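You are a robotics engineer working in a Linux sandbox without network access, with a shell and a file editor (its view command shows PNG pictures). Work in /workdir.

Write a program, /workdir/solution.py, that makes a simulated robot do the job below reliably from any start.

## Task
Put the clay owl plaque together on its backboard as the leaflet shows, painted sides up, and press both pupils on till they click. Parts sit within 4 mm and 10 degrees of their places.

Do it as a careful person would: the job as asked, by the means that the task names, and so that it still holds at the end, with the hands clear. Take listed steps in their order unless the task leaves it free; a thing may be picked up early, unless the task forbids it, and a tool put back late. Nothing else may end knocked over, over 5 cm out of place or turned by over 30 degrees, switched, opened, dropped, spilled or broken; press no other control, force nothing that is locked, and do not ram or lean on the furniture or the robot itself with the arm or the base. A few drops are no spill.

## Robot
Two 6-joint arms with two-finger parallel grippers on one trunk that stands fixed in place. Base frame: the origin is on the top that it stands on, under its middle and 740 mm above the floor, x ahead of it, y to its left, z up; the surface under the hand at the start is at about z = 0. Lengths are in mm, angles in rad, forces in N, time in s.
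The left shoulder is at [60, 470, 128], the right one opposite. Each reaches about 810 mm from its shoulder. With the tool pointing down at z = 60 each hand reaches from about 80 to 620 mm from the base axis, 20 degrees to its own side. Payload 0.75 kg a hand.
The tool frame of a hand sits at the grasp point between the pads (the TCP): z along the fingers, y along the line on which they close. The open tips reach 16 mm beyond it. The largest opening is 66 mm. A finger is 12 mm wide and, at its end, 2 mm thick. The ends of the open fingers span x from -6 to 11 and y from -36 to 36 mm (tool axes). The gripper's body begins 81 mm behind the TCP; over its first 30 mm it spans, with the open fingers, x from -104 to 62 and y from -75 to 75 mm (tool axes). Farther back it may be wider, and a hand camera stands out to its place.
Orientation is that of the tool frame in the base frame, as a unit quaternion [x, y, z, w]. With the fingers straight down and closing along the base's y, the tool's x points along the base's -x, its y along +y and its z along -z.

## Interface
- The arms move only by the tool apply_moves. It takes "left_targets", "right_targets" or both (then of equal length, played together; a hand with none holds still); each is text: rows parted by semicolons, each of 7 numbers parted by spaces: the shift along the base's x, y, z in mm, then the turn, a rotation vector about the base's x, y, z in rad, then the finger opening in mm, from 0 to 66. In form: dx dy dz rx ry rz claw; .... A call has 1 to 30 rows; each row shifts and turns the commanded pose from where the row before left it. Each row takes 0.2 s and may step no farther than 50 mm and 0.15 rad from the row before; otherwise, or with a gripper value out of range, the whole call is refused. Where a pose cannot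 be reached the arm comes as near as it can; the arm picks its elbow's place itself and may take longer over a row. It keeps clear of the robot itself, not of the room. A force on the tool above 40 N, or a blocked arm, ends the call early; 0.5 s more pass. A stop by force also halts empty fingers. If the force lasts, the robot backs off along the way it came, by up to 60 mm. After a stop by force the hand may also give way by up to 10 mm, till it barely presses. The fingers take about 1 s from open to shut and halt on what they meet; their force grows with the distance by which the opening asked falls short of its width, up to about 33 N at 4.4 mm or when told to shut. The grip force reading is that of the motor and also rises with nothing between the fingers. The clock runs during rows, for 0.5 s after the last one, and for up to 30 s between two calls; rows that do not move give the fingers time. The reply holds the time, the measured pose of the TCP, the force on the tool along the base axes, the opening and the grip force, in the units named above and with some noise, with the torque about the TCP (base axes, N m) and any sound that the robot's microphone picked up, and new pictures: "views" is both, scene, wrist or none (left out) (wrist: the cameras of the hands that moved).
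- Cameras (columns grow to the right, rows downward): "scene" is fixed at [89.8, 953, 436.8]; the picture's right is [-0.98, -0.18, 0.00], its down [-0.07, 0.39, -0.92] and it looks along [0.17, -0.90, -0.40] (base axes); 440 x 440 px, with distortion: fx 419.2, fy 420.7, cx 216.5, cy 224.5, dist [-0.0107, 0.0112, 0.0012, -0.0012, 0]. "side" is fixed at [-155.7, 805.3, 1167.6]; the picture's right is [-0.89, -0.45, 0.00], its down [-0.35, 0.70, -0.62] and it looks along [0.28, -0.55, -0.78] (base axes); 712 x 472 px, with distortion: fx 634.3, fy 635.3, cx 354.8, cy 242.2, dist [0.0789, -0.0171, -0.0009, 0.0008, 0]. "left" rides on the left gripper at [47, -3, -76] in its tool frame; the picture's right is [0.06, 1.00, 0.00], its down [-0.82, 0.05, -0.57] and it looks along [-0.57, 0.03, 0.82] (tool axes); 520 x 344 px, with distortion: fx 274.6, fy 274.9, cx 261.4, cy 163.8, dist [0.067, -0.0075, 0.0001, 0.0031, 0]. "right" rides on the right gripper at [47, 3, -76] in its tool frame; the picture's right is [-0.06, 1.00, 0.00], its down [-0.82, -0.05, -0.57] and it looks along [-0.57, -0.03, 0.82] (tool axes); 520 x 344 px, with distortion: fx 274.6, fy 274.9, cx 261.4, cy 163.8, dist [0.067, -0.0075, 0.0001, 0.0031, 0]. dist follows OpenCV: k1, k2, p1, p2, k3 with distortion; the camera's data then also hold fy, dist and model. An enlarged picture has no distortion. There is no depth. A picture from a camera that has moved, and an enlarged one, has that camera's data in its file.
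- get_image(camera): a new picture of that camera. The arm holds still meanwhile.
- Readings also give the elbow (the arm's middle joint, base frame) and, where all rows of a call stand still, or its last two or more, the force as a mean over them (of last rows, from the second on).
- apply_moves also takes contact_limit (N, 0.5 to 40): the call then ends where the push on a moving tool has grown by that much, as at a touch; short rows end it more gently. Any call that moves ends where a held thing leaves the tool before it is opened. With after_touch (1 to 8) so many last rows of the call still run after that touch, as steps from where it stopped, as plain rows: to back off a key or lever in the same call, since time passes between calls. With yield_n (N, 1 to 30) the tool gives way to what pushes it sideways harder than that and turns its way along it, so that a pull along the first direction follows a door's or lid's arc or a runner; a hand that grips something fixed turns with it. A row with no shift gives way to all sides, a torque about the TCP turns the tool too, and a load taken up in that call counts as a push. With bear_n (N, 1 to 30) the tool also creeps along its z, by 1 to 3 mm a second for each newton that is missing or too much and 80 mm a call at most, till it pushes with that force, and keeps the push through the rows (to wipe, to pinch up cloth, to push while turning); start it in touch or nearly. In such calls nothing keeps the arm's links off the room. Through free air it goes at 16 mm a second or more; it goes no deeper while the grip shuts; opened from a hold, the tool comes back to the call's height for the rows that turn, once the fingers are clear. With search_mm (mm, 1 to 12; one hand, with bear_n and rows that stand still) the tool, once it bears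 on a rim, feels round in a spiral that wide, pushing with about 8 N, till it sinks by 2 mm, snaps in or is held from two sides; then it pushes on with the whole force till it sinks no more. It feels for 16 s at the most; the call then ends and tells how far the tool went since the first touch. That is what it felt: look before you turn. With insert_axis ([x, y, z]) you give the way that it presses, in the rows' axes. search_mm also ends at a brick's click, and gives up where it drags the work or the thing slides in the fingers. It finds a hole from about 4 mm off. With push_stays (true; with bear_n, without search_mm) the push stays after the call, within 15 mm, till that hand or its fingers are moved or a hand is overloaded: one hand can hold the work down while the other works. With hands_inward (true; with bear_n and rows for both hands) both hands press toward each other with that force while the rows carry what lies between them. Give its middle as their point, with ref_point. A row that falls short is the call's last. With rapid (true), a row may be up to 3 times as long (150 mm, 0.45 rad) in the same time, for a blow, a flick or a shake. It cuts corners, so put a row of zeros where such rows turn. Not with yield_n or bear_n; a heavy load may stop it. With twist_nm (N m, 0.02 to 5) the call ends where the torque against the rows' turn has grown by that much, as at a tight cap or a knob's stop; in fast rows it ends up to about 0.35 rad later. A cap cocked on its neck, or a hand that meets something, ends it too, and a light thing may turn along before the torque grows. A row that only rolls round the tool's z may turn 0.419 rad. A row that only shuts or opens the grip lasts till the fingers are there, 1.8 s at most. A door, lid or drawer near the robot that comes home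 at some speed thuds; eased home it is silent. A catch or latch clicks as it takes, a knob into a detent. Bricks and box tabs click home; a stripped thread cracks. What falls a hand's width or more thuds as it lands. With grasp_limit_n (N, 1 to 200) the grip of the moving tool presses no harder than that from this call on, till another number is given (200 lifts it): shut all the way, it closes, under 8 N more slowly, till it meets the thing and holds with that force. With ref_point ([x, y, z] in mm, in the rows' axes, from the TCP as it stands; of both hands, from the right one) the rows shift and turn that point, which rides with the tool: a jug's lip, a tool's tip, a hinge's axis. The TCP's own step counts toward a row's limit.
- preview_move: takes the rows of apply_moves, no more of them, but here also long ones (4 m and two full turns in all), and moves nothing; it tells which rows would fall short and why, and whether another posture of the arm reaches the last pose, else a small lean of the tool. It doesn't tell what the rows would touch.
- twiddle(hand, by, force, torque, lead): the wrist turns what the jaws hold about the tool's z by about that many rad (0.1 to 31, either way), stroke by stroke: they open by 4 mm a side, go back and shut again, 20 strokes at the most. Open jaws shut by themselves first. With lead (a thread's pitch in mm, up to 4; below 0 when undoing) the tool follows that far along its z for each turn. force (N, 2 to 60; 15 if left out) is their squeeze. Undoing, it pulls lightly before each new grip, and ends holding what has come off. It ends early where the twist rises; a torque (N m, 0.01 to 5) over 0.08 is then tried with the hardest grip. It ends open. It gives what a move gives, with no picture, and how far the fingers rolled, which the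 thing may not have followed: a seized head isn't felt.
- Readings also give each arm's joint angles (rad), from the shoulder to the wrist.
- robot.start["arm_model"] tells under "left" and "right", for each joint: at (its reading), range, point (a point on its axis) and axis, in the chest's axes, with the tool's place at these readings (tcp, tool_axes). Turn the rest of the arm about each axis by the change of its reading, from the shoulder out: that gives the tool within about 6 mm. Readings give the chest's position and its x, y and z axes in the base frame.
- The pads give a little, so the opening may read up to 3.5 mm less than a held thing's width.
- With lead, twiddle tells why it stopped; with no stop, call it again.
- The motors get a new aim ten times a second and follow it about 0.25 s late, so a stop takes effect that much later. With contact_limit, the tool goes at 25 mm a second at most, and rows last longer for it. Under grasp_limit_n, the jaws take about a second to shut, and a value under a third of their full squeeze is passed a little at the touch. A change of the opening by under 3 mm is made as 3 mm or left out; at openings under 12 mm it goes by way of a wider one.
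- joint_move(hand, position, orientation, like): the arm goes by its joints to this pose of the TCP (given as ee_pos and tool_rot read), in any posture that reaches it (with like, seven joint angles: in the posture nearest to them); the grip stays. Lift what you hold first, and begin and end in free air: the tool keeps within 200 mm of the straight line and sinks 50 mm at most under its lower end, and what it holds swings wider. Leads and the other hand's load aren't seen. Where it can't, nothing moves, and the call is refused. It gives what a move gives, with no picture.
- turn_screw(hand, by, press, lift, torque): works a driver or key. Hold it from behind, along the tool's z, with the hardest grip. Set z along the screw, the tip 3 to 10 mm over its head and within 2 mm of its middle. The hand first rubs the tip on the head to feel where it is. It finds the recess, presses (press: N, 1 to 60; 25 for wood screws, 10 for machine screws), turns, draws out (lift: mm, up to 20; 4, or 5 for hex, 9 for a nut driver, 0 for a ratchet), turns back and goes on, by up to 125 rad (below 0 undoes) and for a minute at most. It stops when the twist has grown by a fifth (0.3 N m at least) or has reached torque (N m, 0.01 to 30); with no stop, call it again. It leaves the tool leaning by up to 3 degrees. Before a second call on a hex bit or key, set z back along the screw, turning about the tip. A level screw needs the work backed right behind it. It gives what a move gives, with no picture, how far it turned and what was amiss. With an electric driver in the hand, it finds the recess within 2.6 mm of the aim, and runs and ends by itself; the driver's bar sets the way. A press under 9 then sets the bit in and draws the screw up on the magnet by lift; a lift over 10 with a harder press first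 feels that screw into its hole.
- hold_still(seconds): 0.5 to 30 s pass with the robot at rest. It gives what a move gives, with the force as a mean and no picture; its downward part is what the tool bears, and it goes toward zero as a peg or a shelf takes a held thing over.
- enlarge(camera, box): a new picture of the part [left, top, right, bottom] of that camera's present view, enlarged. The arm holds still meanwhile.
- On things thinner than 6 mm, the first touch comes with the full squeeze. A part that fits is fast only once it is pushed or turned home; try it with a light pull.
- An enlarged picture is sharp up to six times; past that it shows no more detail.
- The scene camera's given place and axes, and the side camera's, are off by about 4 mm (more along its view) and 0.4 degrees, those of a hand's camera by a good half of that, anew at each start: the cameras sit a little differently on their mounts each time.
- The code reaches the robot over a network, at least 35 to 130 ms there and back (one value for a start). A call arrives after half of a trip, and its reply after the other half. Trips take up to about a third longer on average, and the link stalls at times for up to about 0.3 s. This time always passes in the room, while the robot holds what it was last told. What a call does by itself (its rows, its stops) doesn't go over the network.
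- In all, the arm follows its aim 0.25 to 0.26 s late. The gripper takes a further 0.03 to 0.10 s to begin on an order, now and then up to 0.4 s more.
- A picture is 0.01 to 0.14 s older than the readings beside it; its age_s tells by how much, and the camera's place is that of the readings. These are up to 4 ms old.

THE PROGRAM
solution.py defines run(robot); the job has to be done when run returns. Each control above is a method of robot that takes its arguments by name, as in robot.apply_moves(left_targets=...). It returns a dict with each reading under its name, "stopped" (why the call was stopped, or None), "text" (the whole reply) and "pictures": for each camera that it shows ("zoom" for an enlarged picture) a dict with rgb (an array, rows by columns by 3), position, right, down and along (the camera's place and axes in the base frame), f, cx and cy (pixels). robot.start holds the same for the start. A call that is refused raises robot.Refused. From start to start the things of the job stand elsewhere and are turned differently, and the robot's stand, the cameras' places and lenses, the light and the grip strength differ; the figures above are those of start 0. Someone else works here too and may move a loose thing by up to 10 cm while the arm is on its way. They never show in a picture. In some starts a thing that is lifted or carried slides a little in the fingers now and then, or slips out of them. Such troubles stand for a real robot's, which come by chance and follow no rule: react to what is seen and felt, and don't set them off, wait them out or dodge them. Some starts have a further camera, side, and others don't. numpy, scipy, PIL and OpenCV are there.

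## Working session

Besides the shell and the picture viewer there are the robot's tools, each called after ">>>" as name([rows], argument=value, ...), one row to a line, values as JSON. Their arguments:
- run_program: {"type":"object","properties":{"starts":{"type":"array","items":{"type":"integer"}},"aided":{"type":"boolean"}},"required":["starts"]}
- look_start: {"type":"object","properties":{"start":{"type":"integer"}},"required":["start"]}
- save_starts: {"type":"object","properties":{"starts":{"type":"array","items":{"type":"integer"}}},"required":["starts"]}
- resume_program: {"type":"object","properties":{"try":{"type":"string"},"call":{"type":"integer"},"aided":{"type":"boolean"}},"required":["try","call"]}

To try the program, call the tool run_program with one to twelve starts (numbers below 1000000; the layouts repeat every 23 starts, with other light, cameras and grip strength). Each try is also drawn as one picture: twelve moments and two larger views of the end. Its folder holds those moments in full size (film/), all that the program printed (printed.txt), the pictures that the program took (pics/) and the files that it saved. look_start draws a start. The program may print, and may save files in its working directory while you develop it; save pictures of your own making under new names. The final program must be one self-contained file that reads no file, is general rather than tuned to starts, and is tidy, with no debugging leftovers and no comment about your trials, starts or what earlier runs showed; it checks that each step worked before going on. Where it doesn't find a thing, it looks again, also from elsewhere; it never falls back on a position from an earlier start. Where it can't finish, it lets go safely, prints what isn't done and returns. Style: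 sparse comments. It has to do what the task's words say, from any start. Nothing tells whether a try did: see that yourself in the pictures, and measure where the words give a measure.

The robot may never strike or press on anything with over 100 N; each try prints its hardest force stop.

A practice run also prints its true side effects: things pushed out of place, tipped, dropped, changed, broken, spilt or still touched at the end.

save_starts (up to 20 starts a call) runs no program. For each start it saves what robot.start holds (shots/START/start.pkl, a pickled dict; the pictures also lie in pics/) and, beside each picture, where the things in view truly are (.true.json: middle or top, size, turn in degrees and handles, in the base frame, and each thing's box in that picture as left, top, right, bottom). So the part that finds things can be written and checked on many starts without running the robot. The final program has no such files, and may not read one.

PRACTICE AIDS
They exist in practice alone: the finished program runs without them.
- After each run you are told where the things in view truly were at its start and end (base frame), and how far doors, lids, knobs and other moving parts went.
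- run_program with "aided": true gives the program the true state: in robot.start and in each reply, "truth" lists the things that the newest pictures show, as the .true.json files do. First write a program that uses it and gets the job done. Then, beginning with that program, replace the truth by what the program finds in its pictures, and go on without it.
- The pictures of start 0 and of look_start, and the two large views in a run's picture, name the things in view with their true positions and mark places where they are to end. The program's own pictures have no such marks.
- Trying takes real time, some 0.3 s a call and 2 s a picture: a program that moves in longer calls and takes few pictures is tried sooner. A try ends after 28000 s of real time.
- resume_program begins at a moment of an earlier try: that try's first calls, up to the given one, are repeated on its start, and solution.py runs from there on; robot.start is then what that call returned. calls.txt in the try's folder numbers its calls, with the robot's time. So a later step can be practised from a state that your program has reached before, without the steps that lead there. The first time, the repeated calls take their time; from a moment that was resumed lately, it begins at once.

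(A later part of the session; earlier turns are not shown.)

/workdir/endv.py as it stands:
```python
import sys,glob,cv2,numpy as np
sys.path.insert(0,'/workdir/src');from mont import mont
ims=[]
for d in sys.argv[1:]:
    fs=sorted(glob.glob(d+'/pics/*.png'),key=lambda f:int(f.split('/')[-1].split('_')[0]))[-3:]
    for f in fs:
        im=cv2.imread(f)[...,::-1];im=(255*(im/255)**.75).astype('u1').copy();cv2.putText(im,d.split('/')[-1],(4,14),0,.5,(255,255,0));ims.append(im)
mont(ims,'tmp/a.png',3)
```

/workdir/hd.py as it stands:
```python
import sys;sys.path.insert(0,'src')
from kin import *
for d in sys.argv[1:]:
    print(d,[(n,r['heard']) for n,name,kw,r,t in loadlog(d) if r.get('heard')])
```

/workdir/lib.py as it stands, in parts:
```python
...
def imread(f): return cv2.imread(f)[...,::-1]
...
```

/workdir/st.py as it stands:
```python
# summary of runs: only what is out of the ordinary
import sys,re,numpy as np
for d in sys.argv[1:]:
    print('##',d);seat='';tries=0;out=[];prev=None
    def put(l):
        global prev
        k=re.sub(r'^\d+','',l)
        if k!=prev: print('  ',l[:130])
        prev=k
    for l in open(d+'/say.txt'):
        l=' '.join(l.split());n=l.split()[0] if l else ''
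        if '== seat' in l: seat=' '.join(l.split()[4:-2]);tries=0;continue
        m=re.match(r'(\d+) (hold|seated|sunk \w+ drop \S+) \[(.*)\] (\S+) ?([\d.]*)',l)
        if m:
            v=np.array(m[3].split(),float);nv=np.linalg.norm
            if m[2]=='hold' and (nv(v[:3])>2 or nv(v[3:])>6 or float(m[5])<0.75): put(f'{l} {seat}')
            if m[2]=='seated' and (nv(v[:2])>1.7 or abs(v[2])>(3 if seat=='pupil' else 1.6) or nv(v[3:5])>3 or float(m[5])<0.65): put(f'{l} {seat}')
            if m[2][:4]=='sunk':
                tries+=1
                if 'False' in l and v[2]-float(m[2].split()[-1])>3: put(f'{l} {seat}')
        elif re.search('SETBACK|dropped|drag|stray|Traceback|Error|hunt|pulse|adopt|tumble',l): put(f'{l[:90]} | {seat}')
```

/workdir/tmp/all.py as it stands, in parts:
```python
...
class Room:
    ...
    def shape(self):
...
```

>>> run_program(starts=[79,80,81,82,83,84,85,86,87,88,89,90])

```text
start 79: the program ran to its end; ended at 1382 s after 799 calls; force stops 0; side effects: none; picture: runs/043_start79/film.png
truly, at the start (base frame, mm): plaque backboard middle [345.0, -13.0, 26.0], turned -95.0 degrees; long breast piece middle [53.0, 176.0, 5.0], turned -144.0 degrees; medium breast piece middle [329.0, 156.0, 5.0], turned -91.0 degrees; short breast piece middle [467.0, -486.0, 5.0], turned -6.0 degrees; long left wing middle [122.0, 322.0, 5.0], turned -93.0 degrees; medium left wing middle [182.0, 173.0, 5.0], turned 0.0 degrees; short left wing middle [239.0, 424.0, 5.0], turned 126.0 degrees; long right wing middle [107.0, -210.0, 5.0], turned 90.0 degrees; medium right wing middle [160.0, -358.0, 5.0], turned -95.0 degrees; short right wing middle [309.0, -459.0, 5.0], turned 16.0 degrees; owl head middle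 [472.0, 304.0, 5.0], turned 95.0 degrees; owl face middle [461.0, -254.0, 10.0], turned -109.0 degrees; owl beak middle [518.0, -154.0, 7.0], turned -158.0 degrees; eye ring middle [302.0, -329.0, 5.0], turned 35.0 degrees; eye ring middle [455.0, -161.0, 5.0], turned 61.0 degrees; clay branch middle [360.0, 346.0, 10.0], turned -76.0 degrees
truly, at the end (base frame, mm): plaque backboard middle [345.0, -13.0, 26.0], turned -96.0 degrees; long breast piece middle [325.0, -11.0, 19.0], turned -95.0 degrees; medium breast piece middle [344.0, -13.0, 29.0], turned -96.0 degrees; short breast piece middle [363.0, -15.0, 39.0], turned -95.0 degrees; long left wing middle [340.0, 42.0, 19.0], turned -99.0 degrees; medium left wing middle [355.0, 39.0, 29.0], turned -99.0 degrees; short left wing middle [368.0, 37.0, 39.0], turned -95.0 degrees; long right wing middle [330.0, -64.0, 19.0], turned -96.0 degrees; medium right wing middle [345.0, -66.0, 29.0], turned -94.0 degrees; short right wing middle [358.0, -67.0, 39.0], turned -95.0 degrees; owl head middle [430.0, -21.0, 19.0], turned -95.0 degrees; owl face middle [420.0, -21.0, 34.0], turned -95.0 degrees; owl beak middle [405.0, -19.0, 41.0], turned -95.0 degrees; eye ring middle [425.0, 4.0, 39.0], turned 90.0 degrees; eye ring middle [420.0, -44.0, 39.0], turned 130.0 degrees; clay branch middle [251.0, -3.0, 24.0], turned -96.0 degrees
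The owl is put together and both pupils have clicked.

start 80: the program ran to its end; ended at 1152 s after 696 calls; force stops 0; side effects: none; picture: runs/043_start80/film.png
truly, at the start (base frame, mm): plaque backboard middle [308.0, -56.0, 26.0], turned -88.0 degrees; long breast piece middle [278.0, 97.0, 5.0], turned -90.0 degrees; medium breast piece middle [416.0, 98.0, 5.0], turned -86.0 degrees; short breast piece middle [347.0, -237.0, 5.0], turned -87.0 degrees; long left wing middle [116.0, 284.0, 5.0], turned 45.0 degrees; medium left wing middle [138.0, 111.0, 5.0], turned 36.0 degrees; short left wing middle [244.0, 175.0, 5.0], turned -2.0 degrees; long right wing middle [170.0, -232.0, 5.0], turned -120.0 degrees; medium right wing middle [215.0, -447.0, 5.0], turned -178.0 degrees; short right wing middle [198.0, -342.0, 5.0], turned 62.0 degrees; owl head middle [555.0, 297.0, 5.0], turned 173.0 degrees; owl face middle [457.0, -326.0, 10.0], turned -89.0 degrees; owl beak middle [500.0, -239.0, 7.0], turned 2.0 degrees; eye ring middle [402.0, -424.0, 5.0], turned -143.0 degrees; eye ring middle [591.0, -383.0, 5.0], turned 103.0 degrees; clay branch middle [319.0, 251.0, 10.0], turned -176.0 degrees
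truly, at the end (base frame, mm): plaque backboard middle [307.0, -55.0, 26.0], turned -88.0 degrees; long breast piece middle [288.0, -56.0, 19.0], turned -89.0 degrees; medium breast piece middle [307.0, -54.0, 29.0], turned -91.0 degrees; short breast piece middle [325.0, -55.0, 39.0], turned -88.0 degrees; long left wing middle [296.0, -1.0, 19.0], turned -92.0 degrees; medium left wing middle [311.0, -2.0, 29.0], turned -89.0 degrees; short left wing middle [325.0, -2.0, 39.0], turned -89.0 degrees; long right wing middle [300.0, -108.0, 19.0], turned -88.0 degrees; medium right wing middle [315.0, -107.0, 29.0], turned -87.0 degrees; short right wing middle [328.0, -107.0, 39.0], turned -88.0 degrees; owl head middle [392.0, -52.0, 19.0], turned -88.0 degrees; owl face middle [382.0, -53.0, 34.0], turned -88.0 degrees; owl beak middle [367.0, -53.0, 41.0], turned -92.0 degrees; eye ring middle [387.0, -76.0, 39.0], turned 130.0 degrees; eye ring middle [385.0, -28.0, 39.0], turned 120.0 degrees; clay branch middle [213.0, -57.0, 24.0], turned -88.0 degrees
The owl is put together and both pupils have clicked.

start 81: the program ran to its end; ended at 1221 s after 739 calls; force stops 0; side effects: none; picture: runs/043_start81/film.png
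truly, at the start (base frame, mm): plaque backboard middle [335.0, -60.0, 26.0], turned -90.0 degrees; long breast piece middle [262.0, 149.0, 5.0], turned -102.0 degrees; medium breast piece middle [394.0, 89.0, 5.0], turned -95.0 degrees; short breast piece middle [380.0, -263.0, 5.0], turned -92.0 degrees; long left wing middle [238.0, 404.0, 5.0], turned -85.0 degrees; medium left wing middle [168.0, 293.0, 5.0], turned -73.0 degrees; short left wing middle [498.0, 102.0, 5.0], turned -83.0 degrees; long right wing middle [559.0, -413.0, 5.0], turned -15.0 degrees; medium right wing middle [476.0, -443.0, 5.0], turned -4.0 degrees; short right wing middle [298.0, -230.0, 5.0], turned -80.0 degrees; owl head middle [470.0, 219.0, 5.0], turned 101.0 degrees; owl face middle [477.0, -235.0, 10.0], turned -77.0 degrees; owl beak middle [174.0, -340.0, 7.0], turned 118.0 degrees; eye ring middle [216.0, -467.0, 5.0], turned -79.0 degrees; eye ring middle [121.0, -116.0, 5.0], turned -16.0 degrees; clay branch middle [376.0, 248.0, 10.0], turned -90.0 degrees
truly, at the end (base frame, mm): plaque backboard middle [335.0, -59.0, 26.0], turned -90.0 degrees; long breast piece middle [315.0, -61.0, 19.0], turned -88.0 degrees; medium breast piece middle [334.0, -59.0, 29.0], turned -90.0 degrees; short breast piece middle [353.0, -59.0, 39.0], turned -91.0 degrees; long left wing middle [325.0, -5.0, 19.0], turned -93.0 degrees; medium left wing middle [340.0, -6.0, 29.0], turned -93.0 degrees; short left wing middle [354.0, -7.0, 39.0], turned -90.0 degrees; long right wing middle [326.0, -113.0, 19.0], turned -86.0 degrees; medium right wing middle [340.0, -112.0, 29.0], turned -87.0 degrees; short right wing middle [354.0, -111.0, 39.0], turned -89.0 degrees; owl head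 middle [420.0, -59.0, 19.0], turned -89.0 degrees; owl face middle [410.0, -59.0, 34.0], turned -90.0 degrees; owl beak middle [395.0, -60.0, 41.0], turned -90.0 degrees; eye ring middle [413.0, -36.0, 39.0], turned -170.0 degrees; eye ring middle [413.0, -83.0, 39.0], turned -61.0 degrees; clay branch middle [241.0, -60.0, 24.0], turned -90.0 degrees
The owl is put together and both pupils have clicked.

start 82: the program ran to its end; ended at 1283 s after 763 calls; force stops 0; side effects: none; picture: runs/043_start82/film.png
truly, at the start (base frame, mm): plaque backboard middle [342.0, 38.0, 26.0], turned -89.0 degrees; long breast piece middle [269.0, 190.0, 5.0], turned -87.0 degrees; medium breast piece middle [478.0, 265.0, 5.0], turned -64.0 degrees; short breast piece middle [471.0, -124.0, 5.0], turned -171.0 degrees; long left wing middle [192.0, 302.0, 5.0], turned -36.0 degrees; medium left wing middle [300.0, 283.0, 5.0], turned -41.0 degrees; short left wing middle [132.0, 110.0, 5.0], turned 14.0 degrees; long right wing middle [269.0, -105.0, 5.0], turned -98.0 degrees; medium right wing middle [85.0, -214.0, 5.0], turned 135.0 degrees; short right wing middle [247.0, -175.0, 5.0], turned -84.0 degrees; owl head middle [513.0, 411.0, 5.0], turned 114.0 degrees; owl face middle [520.0, -241.0, 10.0], turned -66.0 degrees; owl beak middle [545.0, -393.0, 7.0], turned -30.0 degrees; eye ring middle [232.0, -372.0, 5.0], turned 173.0 degrees; eye ring middle [425.0, -276.0, 5.0], turned -175.0 degrees; clay branch middle [261.0, 543.0, 10.0], turned -16.0 degrees
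truly, at the end (base frame, mm): plaque backboard middle [342.0, 40.0, 26.0], turned -88.0 degrees; long breast piece middle [322.0, 38.0, 19.0], turned -87.0 degrees; medium breast piece middle [342.0, 40.0, 29.0], turned -89.0 degrees; short breast piece middle [361.0, 40.0, 39.0], turned -89.0 degrees; long left wing middle [330.0, 94.0, 19.0], turned -92.0 degrees; medium left wing middle [346.0, 93.0, 29.0], turned -91.0 degrees; short left wing middle [359.0, 92.0, 39.0], turned -89.0 degrees; long right wing middle [333.0, -14.0, 19.0], turned -85.0 degrees; medium right wing middle [349.0, -13.0, 29.0], turned -86.0 degrees; short right wing middle [363.0, -11.0, 39.0], turned -88.0 degrees; owl head middle [426.0, 42.0, 19.0], turned -88.0 degrees; owl face middle [417.0, 42.0, 34.0], turned -88.0 degrees; owl beak middle [402.0, 42.0, 41.0], turned -88.0 degrees; eye ring middle [419.0, 66.0, 39.0], turned 60.0 degrees; eye ring middle [421.0, 18.0, 39.0], turned 81.0 degrees; clay branch middle [248.0, 37.0, 24.0], turned -88.0 degrees
The owl is put together and both pupils have clicked.

start 83: the program ran to its end; ended at 1352 s after 783 calls; force stops 0; side effects: none; picture: runs/043_start83/film.png
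truly, at the start (base frame, mm): plaque backboard middle [335.0, -10.0, 26.0], turned -90.0 degrees; long breast piece middle [287.0, 140.0, 5.0], turned -83.0 degrees; medium breast piece middle [454.0, 147.0, 5.0], turned 103.0 degrees; short breast piece middle [302.0, -177.0, 5.0], turned -86.0 degrees; long left wing middle [76.0, 237.0, 5.0], turned 4.0 degrees; medium left wing middle [85.0, 4.0, 5.0], turned 5.0 degrees; short left wing middle [484.0, 348.0, 5.0], turned -174.0 degrees; long right wing middle [266.0, -274.0, 5.0], turned -85.0 degrees; medium right wing middle [267.0, -365.0, 5.0], turned -175.0 degrees; short right wing middle [437.0, -339.0, 5.0], turned 107.0 degrees; owl head middle [536.0, 255.0, 5.0], turned -13.0 degrees; owl face middle [507.0, -220.0, 10.0], turned -102.0 degrees; owl beak middle [367.0, -426.0, 7.0], turned 54.0 degrees; eye ring middle [158.0, -349.0, 5.0], turned 40.0 degrees; eye ring middle [60.0, -176.0, 5.0], turned -83.0 degrees; clay branch middle [379.0, 312.0, 10.0], turned -62.0 degrees
truly, at the end (base frame, mm): plaque backboard middle [335.0, -10.0, 26.0], turned -90.0 degrees; long breast piece middle [315.0, -11.0, 19.0], turned -89.0 degrees; medium breast piece middle [334.0, -10.0, 29.0], turned -90.0 degrees; short breast piece middle [353.0, -10.0, 39.0], turned -90.0 degrees; long left wing middle [325.0, 44.0, 19.0], turned -94.0 degrees; medium left wing middle [340.0, 43.0, 29.0], turned -94.0 degrees; short left wing middle [354.0, 42.0, 39.0], turned -90.0 degrees; long right wing middle [325.0, -64.0, 19.0], turned -87.0 degrees; medium right wing middle [340.0, -63.0, 29.0], turned -89.0 degrees; short right wing middle [353.0, -63.0, 39.0], turned -90.0 degrees; owl head middle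 [420.0, -10.0, 19.0], turned -90.0 degrees; owl face middle [411.0, -11.0, 34.0], turned -90.0 degrees; owl beak middle [396.0, -10.0, 41.0], turned -90.0 degrees; eye ring middle [414.0, 14.0, 39.0], turned -136.0 degrees; eye ring middle [413.0, -35.0, 39.0], turned -172.0 degrees; clay branch middle [241.0, -10.0, 24.0], turned -90.0 degrees
The owl is put together and both pupils have clicked.

start 84: the program ran to its end; ended at 1173 s after 717 calls; force stops 0; side effects: none; picture: runs/043_start84/film.png
truly, at the start (base frame, mm): plaque backboard middle [335.0, -10.0, 26.0], turned -90.0 degrees; long breast piece middle [111.0, 138.0, 5.0], turned -123.0 degrees; medium breast piece middle [326.0, 152.0, 5.0], turned 96.0 degrees; short breast piece middle [154.0, -355.0, 5.0], turned 60.0 degrees; long left wing middle [335.0, 419.0, 5.0], turned 1.0 degrees; medium left wing middle [120.0, 304.0, 5.0], turned -81.0 degrees; short left wing middle [252.0, 286.0, 5.0], turned 94.0 degrees; long right wing middle [156.0, -230.0, 5.0], turned -103.0 degrees; medium right wing middle [460.0, -187.0, 5.0], turned 105.0 degrees; short right wing middle [271.0, -238.0, 5.0], turned 91.0 degrees; owl head middle [549.0, 278.0, 5.0], turned 146.0 degrees; owl face middle [339.0, -459.0, 10.0], turned 132.0 degrees; owl beak middle [276.0, -355.0, 7.0], turned 65.0 degrees; eye ring middle [398.0, -263.0, 5.0], turned -146.0 degrees; eye ring middle [117.0, -44.0, 5.0], turned 118.0 degrees; clay branch middle [424.0, 307.0, 10.0], turned -88.0 degrees
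truly, at the end (base frame, mm): plaque backboard middle [335.0, -10.0, 26.0], turned -90.0 degrees; long breast piece middle [315.0, -8.0, 19.0], turned -93.0 degrees; medium breast piece middle [334.0, -9.0, 29.0], turned -90.0 degrees; short breast piece middle [353.0, -10.0, 39.0], turned -90.0 degrees; long left wing middle [326.0, 44.0, 19.0], turned -94.0 degrees; medium left wing middle [341.0, 42.0, 29.0], turned -90.0 degrees; short left wing middle [354.0, 42.0, 39.0], turned -89.0 degrees; long right wing middle [325.0, -63.0, 19.0], turned -87.0 degrees; medium right wing middle [340.0, -62.0, 29.0], turned -87.0 degrees; short right wing middle [354.0, -61.0, 39.0], turned -90.0 degrees; owl head middle [420.0, -10.0, 19.0], turned -90.0 degrees; owl face middle [410.0, -9.0, 34.0], turned -90.0 degrees; owl beak middle [395.0, -10.0, 41.0], turned -91.0 degrees; eye ring middle [413.0, -34.0, 39.0], turned 125.0 degrees; eye ring middle [413.0, 14.0, 39.0], turned -155.0 degrees; clay branch middle [241.0, -9.0, 24.0], turned -90.0 degrees
The owl is put together and both pupils have clicked.

start 85: the program ran to its end; ended at 1308 s after 793 calls; force stops 0; side effects: none; picture: runs/043_start85/film.png
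truly, at the start (base frame, mm): plaque backboard middle [365.0, -62.0, 26.0], turned 89.0 degrees; long breast piece middle [279.0, 106.0, 5.0], turned -99.0 degrees; medium breast piece middle [556.0, 256.0, 5.0], turned 142.0 degrees; short breast piece middle [369.0, -476.0, 5.0], turned -76.0 degrees; long left wing middle [205.0, 265.0, 5.0], turned -107.0 degrees; medium left wing middle [87.0, 132.0, 5.0], turned 44.0 degrees; short left wing middle [193.0, 392.0, 5.0], turned 0.0 degrees; long right wing middle [133.0, 16.0, 5.0], turned -1.0 degrees; medium right wing middle [366.0, -266.0, 5.0], turned -138.0 degrees; short right wing middle [484.0, -416.0, 5.0], turned -94.0 degrees; owl head middle [409.0, 166.0, 5.0], turned -98.0 degrees; owl face middle [235.0, -260.0, 10.0], turned -25.0 degrees; owl beak middle [184.0, -43.0, 7.0], turned -153.0 degrees; eye ring middle [184.0, -156.0, 5.0], turned 42.0 degrees; eye ring middle [530.0, -492.0, 5.0], turned 89.0 degrees; clay branch middle [400.0, 396.0, 10.0], turned 28.0 degrees
truly, at the end (base frame, mm): plaque backboard middle [365.0, -60.0, 26.0], turned 89.0 degrees; long breast piece middle [384.0, -57.0, 19.0], turned 93.0 degrees; medium breast piece middle [365.0, -60.0, 29.0], turned 89.0 degrees; short breast piece middle [346.0, -60.0, 39.0], turned 89.0 degrees; long left wing middle [374.0, -114.0, 19.0], turned 86.0 degrees; medium left wing middle [359.0, -113.0, 29.0], turned 86.0 degrees; short left wing middle [346.0, -112.0, 39.0], turned 89.0 degrees; long right wing middle [375.0, -6.0, 19.0], turned 93.0 degrees; medium right wing middle [360.0, -7.0, 29.0], turned 92.0 degrees; short right wing middle [346.0, -7.0, 39.0], turned 89.0 degrees; owl head middle [280.0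, -58.0, 19.0], turned 89.0 degrees; owl face middle [289.0, -60.0, 34.0], turned 89.0 degrees; owl beak middle [304.0, -60.0, 41.0], turned 89.0 degrees; eye ring middle [286.0, -36.0, 39.0], turned 134.0 degrees; eye ring middle [286.0, -83.0, 39.0], turned 165.0 degrees; clay branch middle [459.0, -61.0, 24.0], turned 89.0 degrees
The owl is put together and both pupils have clicked.

start 86: the program ran to its end; ended at 1173 s after 693 calls; force stops 0; side effects: none; picture: runs/043_start86/film.png
truly, at the start (base frame, mm): plaque backboard middle [348.0, -67.0, 26.0], turned -91.0 degrees; long breast piece middle [249.0, 126.0, 5.0], turned -89.0 degrees; medium breast piece middle [377.0, 103.0, 5.0], turned -94.0 degrees; short breast piece middle [577.0, -421.0, 5.0], turned -86.0 degrees; long left wing middle [248.0, 424.0, 5.0], turned 16.0 degrees; medium left wing middle [215.0, 298.0, 5.0], turned 7.0 degrees; short left wing middle [104.0, 18.0, 5.0], turned 26.0 degrees; long right wing middle [365.0, -447.0, 5.0], turned 22.0 degrees; medium right wing middle [137.0, -187.0, 5.0], turned 142.0 degrees; short right wing middle [136.0, -96.0, 5.0], turned -179.0 degrees; owl head middle [491.0, 242.0, 5.0], turned 79.0 degrees; owl face middle [355.0, -326.0, 10.0], turned 175.0 degrees; owl beak middle [154.0, -380.0, 7.0], turned 82.0 degrees; eye ring middle [230.0, -294.0, 5.0], turned -161.0 degrees; eye ring middle [48.0, -237.0, 5.0], turned -156.0 degrees; clay branch middle [357.0, 311.0, 10.0], turned -107.0 degrees
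truly, at the end (base frame, mm): plaque backboard middle [348.0, -66.0, 26.0], turned -91.0 degrees; long breast piece middle [328.0, -67.0, 19.0], turned -90.0 degrees; medium breast piece middle [347.0, -66.0, 29.0], turned -92.0 degrees; short breast piece middle [366.0, -66.0, 39.0], turned -91.0 degrees; long left wing middle [339.0, -12.0, 19.0], turned -94.0 degrees; medium left wing middle [354.0, -13.0, 29.0], turned -94.0 degrees; short left wing middle [367.0, -14.0, 39.0], turned -91.0 degrees; long right wing middle [338.0, -120.0, 19.0], turned -87.0 degrees; medium right wing middle [353.0, -119.0, 29.0], turned -87.0 degrees; short right wing middle [366.0, -119.0, 39.0], turned -91.0 degrees; owl head middle [433.0, -67.0, 19.0], turned -91.0 degrees; owl face middle [423.0, -68.0, 34.0], turned -91.0 degrees; owl beak middle [408.0, -68.0, 41.0], turned -91.0 degrees; eye ring middle [427.0, -91.0, 39.0], turned 151.0 degrees; eye ring middle [427.0, -43.0, 39.0], turned -97.0 degrees; clay branch middle [254.0, -65.0, 24.0], turned -91.0 degrees
The owl is put together and both pupils have clicked.

start 87: the program ran to its end; ended at 1233 s after 691 calls; force stops 0; side effects: none; picture: runs/043_start87/film.png
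truly, at the start (base frame, mm): plaque backboard middle [309.0, 44.0, 26.0], turned -84.0 degrees; long breast piece middle [228.0, 197.0, 5.0], turned -90.0 degrees; medium breast piece middle [92.0, 89.0, 5.0], turned 28.0 degrees; short breast piece middle [123.0, -159.0, 5.0], turned -75.0 degrees; long left wing middle [240.0, 517.0, 5.0], turned 58.0 degrees; medium left wing middle [172.0, 364.0, 5.0], turned 152.0 degrees; short left wing middle [365.0, 228.0, 5.0], turned -110.0 degrees; long right wing middle [236.0, -150.0, 5.0], turned -151.0 degrees; medium right wing middle [47.0, -283.0, 5.0], turned -158.0 degrees; short right wing middle [346.0, -448.0, 5.0], turned -24.0 degrees; owl head middle [484.0, 372.0, 5.0], turned 87.0 degrees; owl face middle [362.0, -144.0, 10.0], turned 76.0 degrees; owl beak middle [449.0, -278.0, 7.0], turned 72.0 degrees; eye ring middle [274.0, -305.0, 5.0], turned 107.0 degrees; eye ring middle [148.0, -293.0, 5.0], turned -169.0 degrees; clay branch middle [384.0, 368.0, 10.0], turned -103.0 degrees
truly, at the end (base frame, mm): plaque backboard middle [308.0, 45.0, 26.0], turned -84.0 degrees; long breast piece middle [289.0, 43.0, 19.0], turned -83.0 degrees; medium breast piece middle [308.0, 44.0, 29.0], turned -84.0 degrees; short breast piece middle [326.0, 47.0, 39.0], turned -85.0 degrees; long left wing middle [293.0, 98.0, 19.0], turned -88.0 degrees; medium left wing middle [308.0, 98.0, 29.0], turned -87.0 degrees; short left wing middle [321.0, 99.0, 39.0], turned -85.0 degrees; long right wing middle [305.0, -10.0, 19.0], turned -80.0 degrees; medium right wing middle [319.0, -7.0, 29.0], turned -81.0 degrees; short right wing middle [333.0, -5.0, 39.0], turned -84.0 degrees; owl head middle [393.0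, 55.0, 19.0], turned -84.0 degrees; owl face middle [383.0, 53.0, 34.0], turned -83.0 degrees; owl beak middle [368.0, 51.0, 41.0], turned -83.0 degrees; eye ring middle [390.0, 30.0, 39.0], turned 5.0 degrees; eye ring middle [384.0, 77.0, 39.0], turned 65.0 degrees; clay branch middle [215.0, 36.0, 24.0], turned -84.0 degrees
The owl is put together and both pupils have clicked.

start 88: the program ran to its end; ended at 1197 s after 706 calls; force stops 0; side effects: none; picture: runs/043_start88/film.png
truly, at the start (base frame, mm): plaque backboard middle [335.0, 40.0, 26.0], turned -90.0 degrees; long breast piece middle [230.0, 219.0, 5.0], turned -59.0 degrees; medium breast piece middle [462.0, 207.0, 5.0], turned 84.0 degrees; short breast piece middle [338.0, -118.0, 5.0], turned 140.0 degrees; long left wing middle [162.0, 350.0, 5.0], turned 133.0 degrees; medium left wing middle [247.0, 532.0, 5.0], turned -138.0 degrees; short left wing middle [338.0, 219.0, 5.0], turned -173.0 degrees; long right wing middle [227.0, -157.0, 5.0], turned 146.0 degrees; medium right wing middle [560.0, -279.0, 5.0], turned -41.0 degrees; short right wing middle [347.0, -335.0, 5.0], turned -10.0 degrees; owl head middle [491.0, 362.0, 5.0], turned -126.0 degrees; owl face middle [472.0, -109.0, 10.0], turned 177.0 degrees; owl beak middle [365.0, -218.0, 7.0], turned -133.0 degrees; eye ring middle [382.0, -440.0, 5.0], turned 29.0 degrees; eye ring middle [121.0, -120.0, 5.0], turned 47.0 degrees; clay branch middle [355.0, 380.0, 10.0], turned -81.0 degrees
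truly, at the end (base frame, mm): plaque backboard middle [335.0, 42.0, 26.0], turned -90.0 degrees; long breast piece middle [316.0, 44.0, 19.0], turned -93.0 degrees; medium breast piece middle [335.0, 42.0, 29.0], turned -91.0 degrees; short breast piece middle [354.0, 42.0, 39.0], turned -90.0 degrees; long left wing middle [325.0, 96.0, 19.0], turned -93.0 degrees; medium left wing middle [340.0, 94.0, 29.0], turned -92.0 degrees; short left wing middle [354.0, 94.0, 39.0], turned -90.0 degrees; long right wing middle [326.0, -11.0, 19.0], turned -88.0 degrees; medium right wing middle [341.0, -11.0, 29.0], turned -87.0 degrees; short right wing middle [354.0, -10.0, 39.0], turned -90.0 degrees; owl head middle [420.0, 42.0, 19.0], turned -90.0 degrees; owl face middle [410.0, 42.0, 34.0], turned -90.0 degrees; owl beak middle [396.0, 42.0, 41.0], turned -90.0 degrees; eye ring middle [414.0, 66.0, 39.0], turned -166.0 degrees; eye ring middle [414.0, 19.0, 39.0], turned 74.0 degrees; clay branch middle [241.0, 41.0, 24.0], turned -90.0 degrees
The owl is put together and both pupils have clicked.

start 89: the program ran to its end; ended at 1219 s after 727 calls; force stops 0; side effects: none; picture: runs/043_start89/film.png
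truly, at the start (base frame, mm): plaque backboard middle [311.0, 36.0, 26.0], turned -89.0 degrees; long breast piece middle [297.0, 193.0, 5.0], turned -79.0 degrees; medium breast piece middle [459.0, 235.0, 5.0], turned -84.0 degrees; short breast piece middle [418.0, -142.0, 5.0], turned 94.0 degrees; long left wing middle [271.0, 522.0, 5.0], turned 69.0 degrees; medium left wing middle [278.0, 321.0, 5.0], turned 140.0 degrees; short left wing middle [45.0, 91.0, 5.0], turned 164.0 degrees; long right wing middle [304.0, -131.0, 5.0], turned -87.0 degrees; medium right wing middle [573.0, -417.0, 5.0], turned 81.0 degrees; short right wing middle [299.0, -292.0, 5.0], turned -161.0 degrees; owl head middle [511.0, 390.0, 5.0], turned 135.0 degrees; owl face middle [551.0, -276.0, 10.0], turned 9.0 degrees; owl beak middle [474.0, -175.0, 7.0], turned 158.0 degrees; eye ring middle [159.0, -106.0, 5.0], turned 11.0 degrees; eye ring middle [409.0, -262.0, 5.0], turned 15.0 degrees; clay branch middle [365.0, 352.0, 10.0], turned -94.0 degrees
truly, at the end (base frame, mm): plaque backboard middle [310.0, 38.0, 26.0], turned -88.0 degrees; long breast piece middle [290.0, 36.0, 19.0], turned -87.0 degrees; medium breast piece middle [310.0, 39.0, 29.0], turned -88.0 degrees; short breast piece middle [329.0, 39.0, 39.0], turned -88.0 degrees; long left wing middle [299.0, 92.0, 19.0], turned -92.0 degrees; medium left wing middle [314.0, 91.0, 29.0], turned -89.0 degrees; short left wing middle [328.0, 91.0, 39.0], turned -90.0 degrees; long right wing middle [302.0, -15.0, 19.0], turned -86.0 degrees; medium right wing middle [317.0, -14.0, 29.0], turned -87.0 degrees; short right wing middle [330.0, -13.0, 39.0], turned -89.0 degrees; owl head middle [396.0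, 41.0, 19.0], turned -89.0 degrees; owl face middle [386.0, 41.0, 34.0], turned -88.0 degrees; owl beak middle [371.0, 40.0, 41.0], turned -88.0 degrees; eye ring middle [390.0, 17.0, 39.0], turned 5.0 degrees; eye ring middle [388.0, 65.0, 39.0], turned -90.0 degrees; clay branch middle [216.0, 35.0, 24.0], turned -88.0 degrees
The owl is put together and both pupils have clicked.

start 90: the program ran to its end; ended at 1182 s after 714 calls; force stops 0; side effects: none; picture: runs/043_start90/film.png
truly, at the start (base frame, mm): plaque backboard middle [333.0, 50.0, 26.0], turned -88.0 degrees; long breast piece middle [255.0, 202.0, 5.0], turned -87.0 degrees; medium breast piece middle [446.0, 198.0, 5.0], turned -87.0 degrees; short breast piece middle [258.0, -397.0, 5.0], turned 127.0 degrees; long left wing middle [265.0, 485.0, 5.0], turned 107.0 degrees; medium left wing middle [203.0, 396.0, 5.0], turned 57.0 degrees; short left wing middle [285.0, 294.0, 5.0], turned 3.0 degrees; long right wing middle [285.0, -167.0, 5.0], turned -81.0 degrees; medium right wing middle [401.0, -134.0, 5.0], turned -45.0 degrees; short right wing middle [607.0, -284.0, 5.0], turned -142.0 degrees; owl head middle [553.0, 341.0, 5.0], turned 24.0 degrees; owl face middle [406.0, -303.0, 10.0], turned -5.0 degrees; owl beak middle [326.0, -110.0, 7.0], turned -97.0 degrees; eye ring middle [184.0, -200.0, 5.0], turned 71.0 degrees; eye ring middle [249.0, -286.0, 5.0], turned -4.0 degrees; clay branch middle [372.0, 349.0, 10.0], turned -94.0 degrees
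truly, at the end (base frame, mm): plaque backboard middle [333.0, 51.0, 26.0], turned -88.0 degrees; long breast piece middle [314.0, 50.0, 19.0], turned -87.0 degrees; medium breast piece middle [333.0, 49.0, 29.0], turned -85.0 degrees; short breast piece middle [352.0, 51.0, 39.0], turned -88.0 degrees; long left wing middle [321.0, 104.0, 19.0], turned -91.0 degrees; medium left wing middle [336.0, 104.0, 29.0], turned -89.0 degrees; short left wing middle [350.0, 104.0, 39.0], turned -89.0 degrees; long right wing middle [326.0, -4.0, 19.0], turned -84.0 degrees; medium right wing middle [341.0, -2.0, 29.0], turned -86.0 degrees; short right wing middle [355.0, 0.0, 39.0], turned -88.0 degrees; owl head middle [419.0, 54.0, 19.0], turned -88.0 degrees; owl face middle [408.0, 54.0, 34.0], turned -87.0 degrees; owl beak middle [393.0, 53.0, 41.0], turned -87.0 degrees; eye ring middle [414.0, 30.0, 39.0], turned -43.0 degrees; eye ring middle [411.0, 78.0, 39.0], turned -117.0 degrees; clay branch middle [239.0, 47.0, 24.0], turned -88.0 degrees
The owl is put together and both pupils have clicked.
```

```bash
cd /workdir && python3 st.py runs/043_* ; python3 hd.py runs/043_* | cut -c1-250; python3 endv.py runs/043_* && python3 - <<'E'
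import cv2
im=cv2.imread('/workdir/tmp/a.png');h=im.shape[0]//2
import numpy as np
cv2.imwrite('/workdir/tmp/a.png',cv2.resize(np.hstack([im[:h],im[h:]]),None,fx=.62,fy=.62,interpolation=cv2.INTER_AREA))
E
```

```text
## runs/043_start79
   46 SETBACK it has moved | long left wing
   97 SETBACK stopped in row 13 (right hand): the held thing left the tool; the commanded pos | long right wing
   98 dropped long right wing [ 164. -169. 76.] | long right wing
   100 hunt long right wing [ 168. -164.] | long right wing
   286 SETBACK stopped in row 6 (right hand): the held thing left the tool; the commanded pos | medium right wing
   287 dropped medium right wing [ 187. -349. 61.] | medium right wing
   289 hunt medium right wing [ 159. -347.] | medium right wing
   306 SETBACK stopped in row 7 (right hand): the held thing left the tool; the commanded pos | medium right wing
   307 dropped medium right wing [ 201. -326. 62.] | medium right wing
   309 hunt medium right wing [ 175. -327.] | medium right wing
   490 hold [-2.9 0.1 1. -0.2 -0.6 0.3] 174 0.93 short left wing
   588 hold [-3.4 -0.3 5.1 0.9 11.7 1.6] 49 0.98 beak
   588 SETBACK held like this, it can't be set on | beak
## runs/043_start80
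   129 SETBACK it isn't where it was | branch
   236 drag medium right wing 3.8573251637235773 [ 48.53625361 -25.8695204 0. ] 0.24866728145 | medium right wing
   529 seated [-0.6 -0.1 -0. 0.2 -0.1 0.5] 85 0.62 beak
## runs/043_start81
   286 SETBACK stopped in row 11 (left hand): the held thing left the tool; the commanded pos | medium breast piece
   287 dropped medium breast piece [363. 12. 90.] | medium breast piece
   289 hunt medium breast piece [364. 12.] | medium breast piece
   293 drag medium breast piece 1.5974833333333334 [17.32578279 9.99085836 0. ] 0.0 0.0 | medium breast piece
   308 hunt medium breast piece [404. 79.] | medium breast piece
   311 drag medium breast piece 1.5974833333333334 [17.32489826 9.99239213 0. ] 0.0 0.0 | medium breast piece
   325 hunt medium breast piece [415. 83.] | medium breast piece
## runs/043_start82
   205 sunk False drop 8.8 [ 1.4 -1.3 36.9 -0.1 -0.2 -0.1] 13.53 head
   353 sunk False drop 0.0 [0.8 0.9 7.7 0.5 0.1 0.2] 10.02 foot
   360 sunk False drop 0.0 [-1.5 0.7 9.2 0.2 -0. 0. ] 13.68 foot
   490 hold [-4.1 0.1 0.3 0.1 -0.7 0.9] 113 0.97 short right wing
   636 sunk False drop 0.0 [ 1.4 0.4 17.2 0.6 0.2 0.2] 14.23 eye ring
## runs/043_start83
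   46 SETBACK it has moved | long left wing
   232 drag medium left wing 3.8573251637235773 [ 47.55079103 -27.63914384 0. ] 0.99466912583 | medium left wing
   462 SETBACK stopped in row 9 (left hand): the held thing left the tool; the commanded pose | short left wing
   463 dropped short left wing [467. 315. 52.] | short left wing
   465 hunt short left wing [465. 311.] | short left wing
   578 hold [ 0.1 -0.5 0. -0.9 0. 11.8] 61 0.97 beak
   690 sunk False drop 0.0 [ 1.4 0.6 5.1 -0.1 -0.2 -0.1] 14.32 pupil
## runs/043_start84
   173 SETBACK it isn't where it was | head
## runs/043_start85
   360 SETBACK it lies otherwise than planned for | foot
   463 drag short left wing 2.337092322559176 [ 16.98584157 -30.6019801 0. ] 0.24866728145853 | short left wing
   582 hold [ 3.2 -0.1 3. 0.1 0. 0.1] 139 0.95 short breast piece
## runs/043_start86
   306 hold [ 0.1 0. 2.3 -0.1 0.2 0.2] 109 0.98 foot
   323 SETBACK it lies otherwise than planned for | foot
   473 hold [ 2.9 -0. 2.6 -0. 0.3 0.2] 148 0.97 short breast piece
   484 SETBACK it can't be reached | beak
   489 drag beak 5.227670355417892 [27.74904877 47.48673807 0. ] 5.238005533126838 0.52359877 | beak
## runs/043_start87
   204 drag medium left wing 3.8573251637235773 [ 5.23612702 -54.75018698 0. ] 0.248667281458 | medium left wing
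   318 SETBACK it lies otherwise than planned for | foot
## runs/043_start88
   38 drag long left wing 3.761724624199541 [ 17.41122658 -30.36196945 0. ] 0.248667281458537 | long left wing
   53 hunt long left wing [179. 318.] | long left wing
   234 hold [ 2.4 -0.1 2. 0.1 1.9 -0.5] 151 1.0 medium left wing
   361 hold [-0.4 0. 2.7 -0.2 1.3 -0.1] 102 0.97 foot
   430 hold [-8.2 0. 2.7 0.1 0.2 0.3] 173 0.94 short left wing
   594 seated [ 0.4 0.4 -0.9 -0.2 -3.1 -0. ] 80 0.78 eye ring
## runs/043_start89
   48 SETBACK it has moved | long left wing
   316 SETBACK it lies otherwise than planned for | foot
   412 sunk False drop 1.3 [ 0.4 1. 25.2 0.1 -0.2 0. ] 7.92 face
   520 sunk False drop 0.0 [ 0.4 0.7 3.1 0.1 0. -0.2] 8.28 short breast piece
## runs/043_start90
   51 SETBACK stopped in row 7 (left hand): the held thing left the tool; the commanded pose  | long left wing
   52 dropped long left wing [258. 469. 63.] | long left wing
   54 hunt long left wing [265. 470.] | long left wing
   233 hold [ 3.5 -0.1 3.5 0. 2.7 -0.3] 157 1.0 medium left wing
   569 sunk False drop 0.0 [ 0.7 0.4 10.4 -0.1 0.3 0.2] 9.51 eye ring
runs/043_start79 [(97, 'thud'), (739, 'snap'), (790, 'snap')]
runs/043_start80 [(639, 'snap'), (687, 'snap')]
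runs/043_start81 [(286, 'thud'), (688, 'snap'), (730, 'snap')]
runs/043_start82 [(703, 'snap'), (753, 'snap')]
runs/043_start83 [(720, 'snap'), (774, 'snap')]
runs/043_start84 [(661, 'snap'), (707, 'snap')]
runs/043_start85 [(741, 'snap'), (784, 'snap')]
runs/043_start86 [(633, 'snap'), (684, 'snap')]
runs/043_start87 [(629, 'snap'), (681, 'snap')]
runs/043_start88 [(640, 'snap'), (696, 'snap')]
runs/043_start89 [(668, 'snap'), (717, 'snap')]
runs/043_start90 [(657, 'snap'), (704, 'snap')]
```

View /workdir/tmp/a.png

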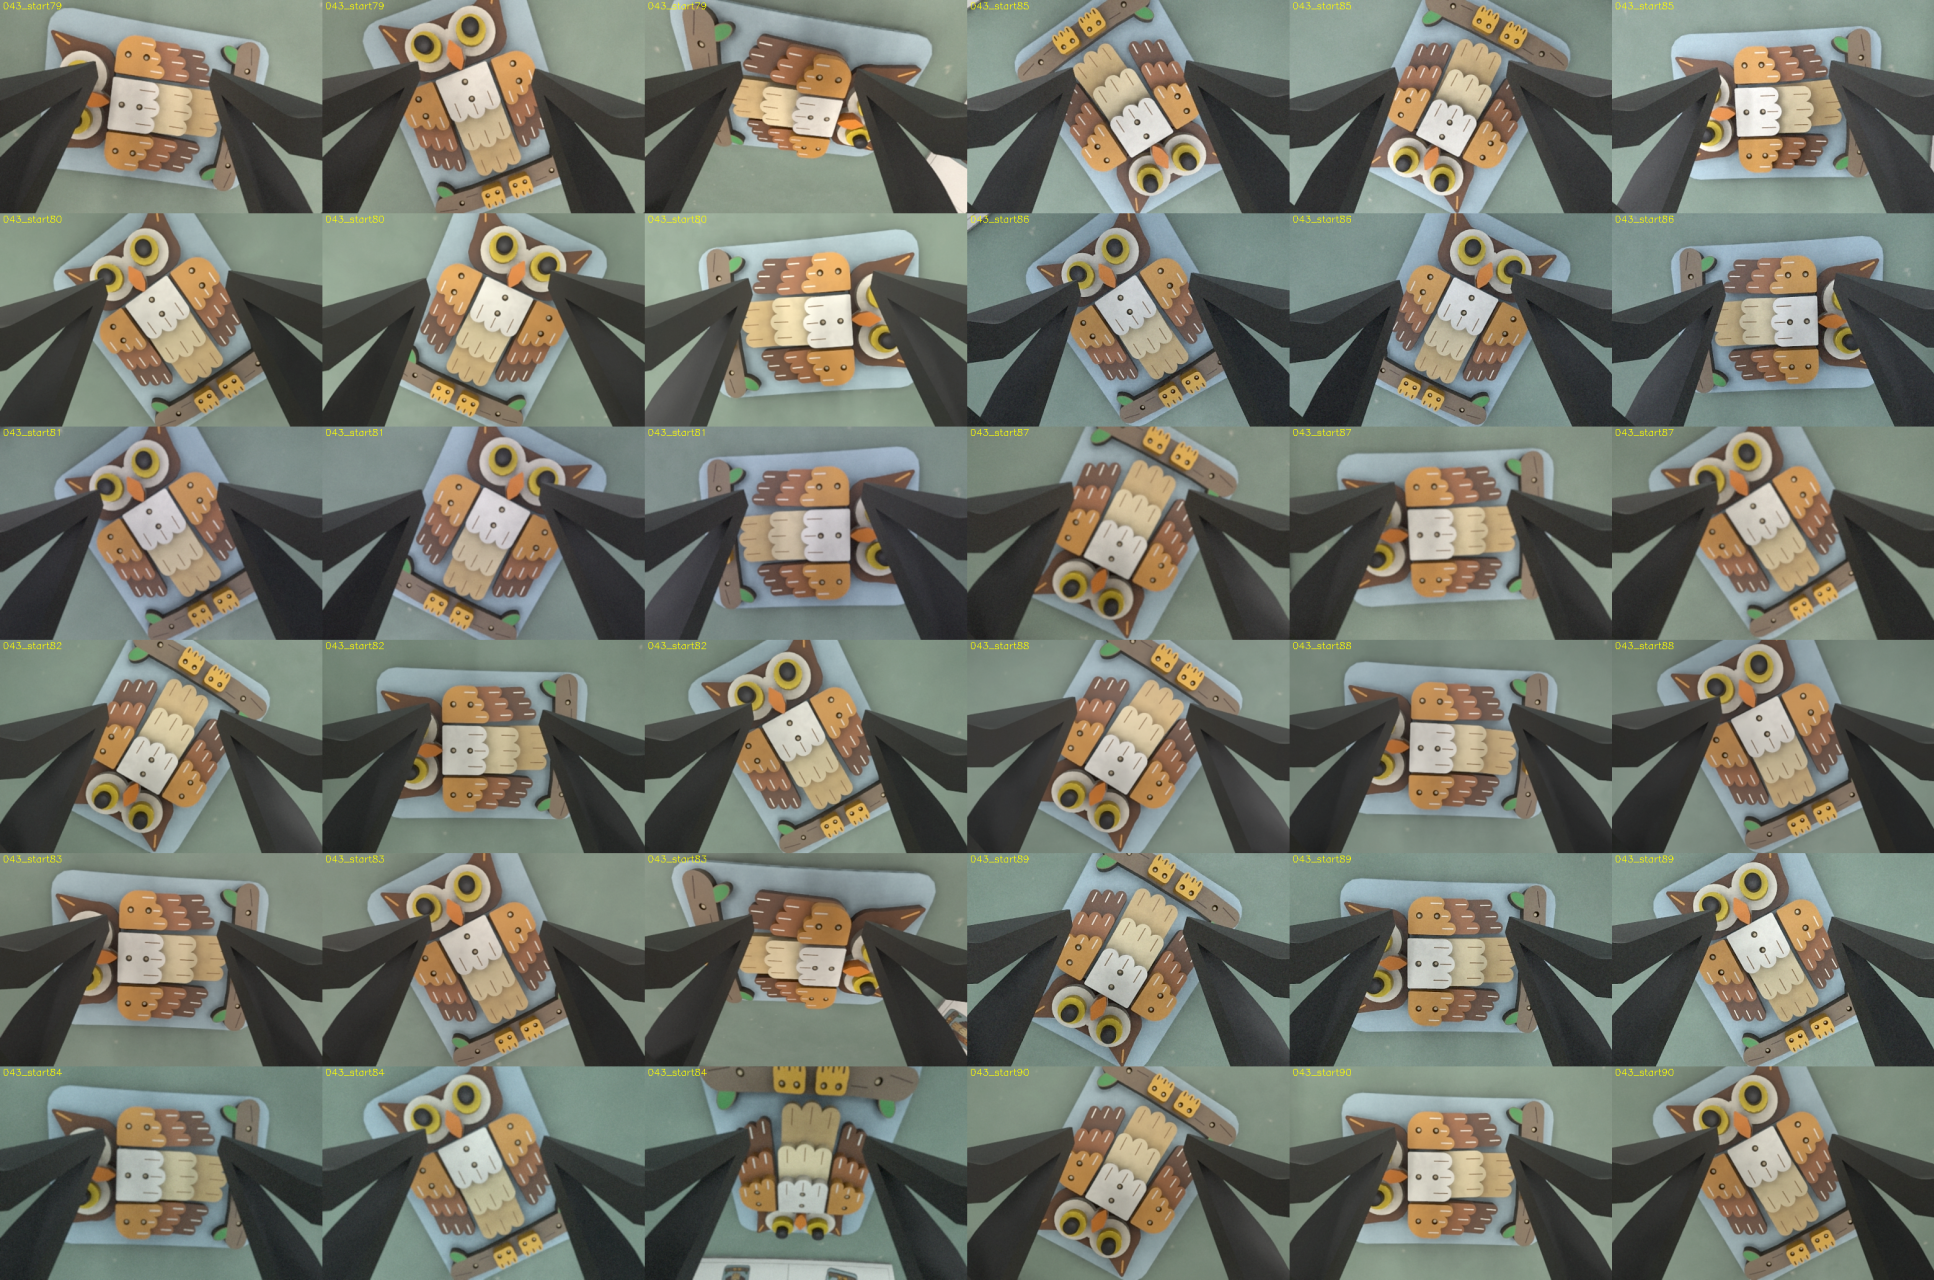

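```bash
cd /workdir && python3 final.py && cp solution.py old/final_044.py && sed -n 1,100p solution.py && grep -n "#" solution.py | grep -v "# ------" && grep -nE "open\(|pickle|truth|print\(|say\(|traceback|imwrite|os\.|start [0-9]" solution.py
```

```text
2033 lines; long: []
unused defs []
unused attrs set()
unused globals set()
undefined set()
"""Puts the clay owl plaque together.

The hands' cameras fit models of the pieces, the backboard and the fingers to every picture, which gives the things'
places and the arms' errors. Each piece is taken up, threaded onto its pegs and checked; the pupils are pressed till
they click.
"""
import collections
import copy
import functools
import itertools

import cv2
import numpy as np
from scipy.ndimage import gaussian_filter1d
from scipy.spatial import ConvexHull
from scipy.spatial.transform import Rotation

PI = np.pi
DEG = PI / 180
UP = np.array([0.0, 0.0, 1.0])
norm = np.linalg.norm


# ---------------------------------------------------------------- poses

def rot(vector):
    return cv2.Rodrigues(np.asarray(vector, float))[0]


def rotvec(R):
    return Rotation.from_matrix(R[:3, :3]).as_rotvec()


def rot_z(a):
    c, s = np.cos(a), np.sin(a)
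    return np.array([[c, -s, 0], [s, c, 0], [0, 0, 1.0]])


def rot_y(a):
    c, s = np.cos(a), np.sin(a)
    return np.array([[c, 0, s], [0, 1.0, 0], [-s, 0, c]])


def pose(p=(0, 0, 0), R=np.eye(3)):
    T = np.eye(4)
    T[:3, :3], T[:3, 3] = R, p
    return T


def flat(x, y, yaw=0.0, z=0.0):
    return pose((x, y, z), rot_z(yaw))


def inv(T):
    return pose(-T[:3, :3].T @ T[:3, 3], T[:3, :3].T)


def apply(T, points):
    return np.asarray(points, float) @ T[:3, :3].T + T[:3, 3]


def nudged(T, step):
    """T shifted by step[:3] and turned about its own origin by step[3:], in the outer axes."""
    return pose(T[:3, 3] + step[:3], rot(step[3:]) @ T[:3, :3])


def between(A, B):
    return np.r_[B[:3, 3] - A[:3, 3], rotvec(B[:3, :3] @ A[:3, :3].T)]


def raised(T, dz):
    return pose(dz * UP) @ T


def yaw_of(T):
    return np.arctan2(T[1, 0] - T[0, 1], T[0, 0] + T[1, 1])


def lean_of(T):
    return np.arccos(np.clip(T[2, 2], -1, 1))


def on_edge(T):
    return abs(T[2, 2]) < 0.5


def wrap(a):
    return (a + PI) % (2 * PI) - PI


def unit(v):
    return v / np.maximum(norm(v, axis=-1, keepdims=True), 1e-9)


def spread(shift, height, lean, yaw):
    """Standard deviations of a pose, from mm and degrees."""
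    return np.array([shift, shift, height, lean * DEG, lean * DEG, yaw * DEG])


# ---------------------------------------------------------------- models
307:        # Of the edges of a thing that is held or leans, either side may be the brighter.
344:        # In tones, a blurred edge seems to lie on its dark side.
354:        offset += 0.37 * np.clip(self.contrast[:, 0], -0.5, 0.5)  # the brighter side bleeds over
628:STIFFNESS = 118e3  # of a joint, N mm / rad
630:# The robot keeps these balls (x, y, z, radius) round its hands off these posts (x, y, radius, height) of its stand.
664:        self.play = np.array([-0.025, 0.0])  # the shoulder's lag as it lifts and as it lowers
665:        self.slack = 0.0  # where the first joint's aim stands within its play
1460:    # moving
1507:    # looking
1646:    # handling
1859:            # A slow push may meet the force stop too early, as that counts the joints' friction too.
2030:            print("Stopped at", error)
2032:    print("Not done: " + ", ".join(left) if left else "The owl is put together and both pupils have clicked.")
```

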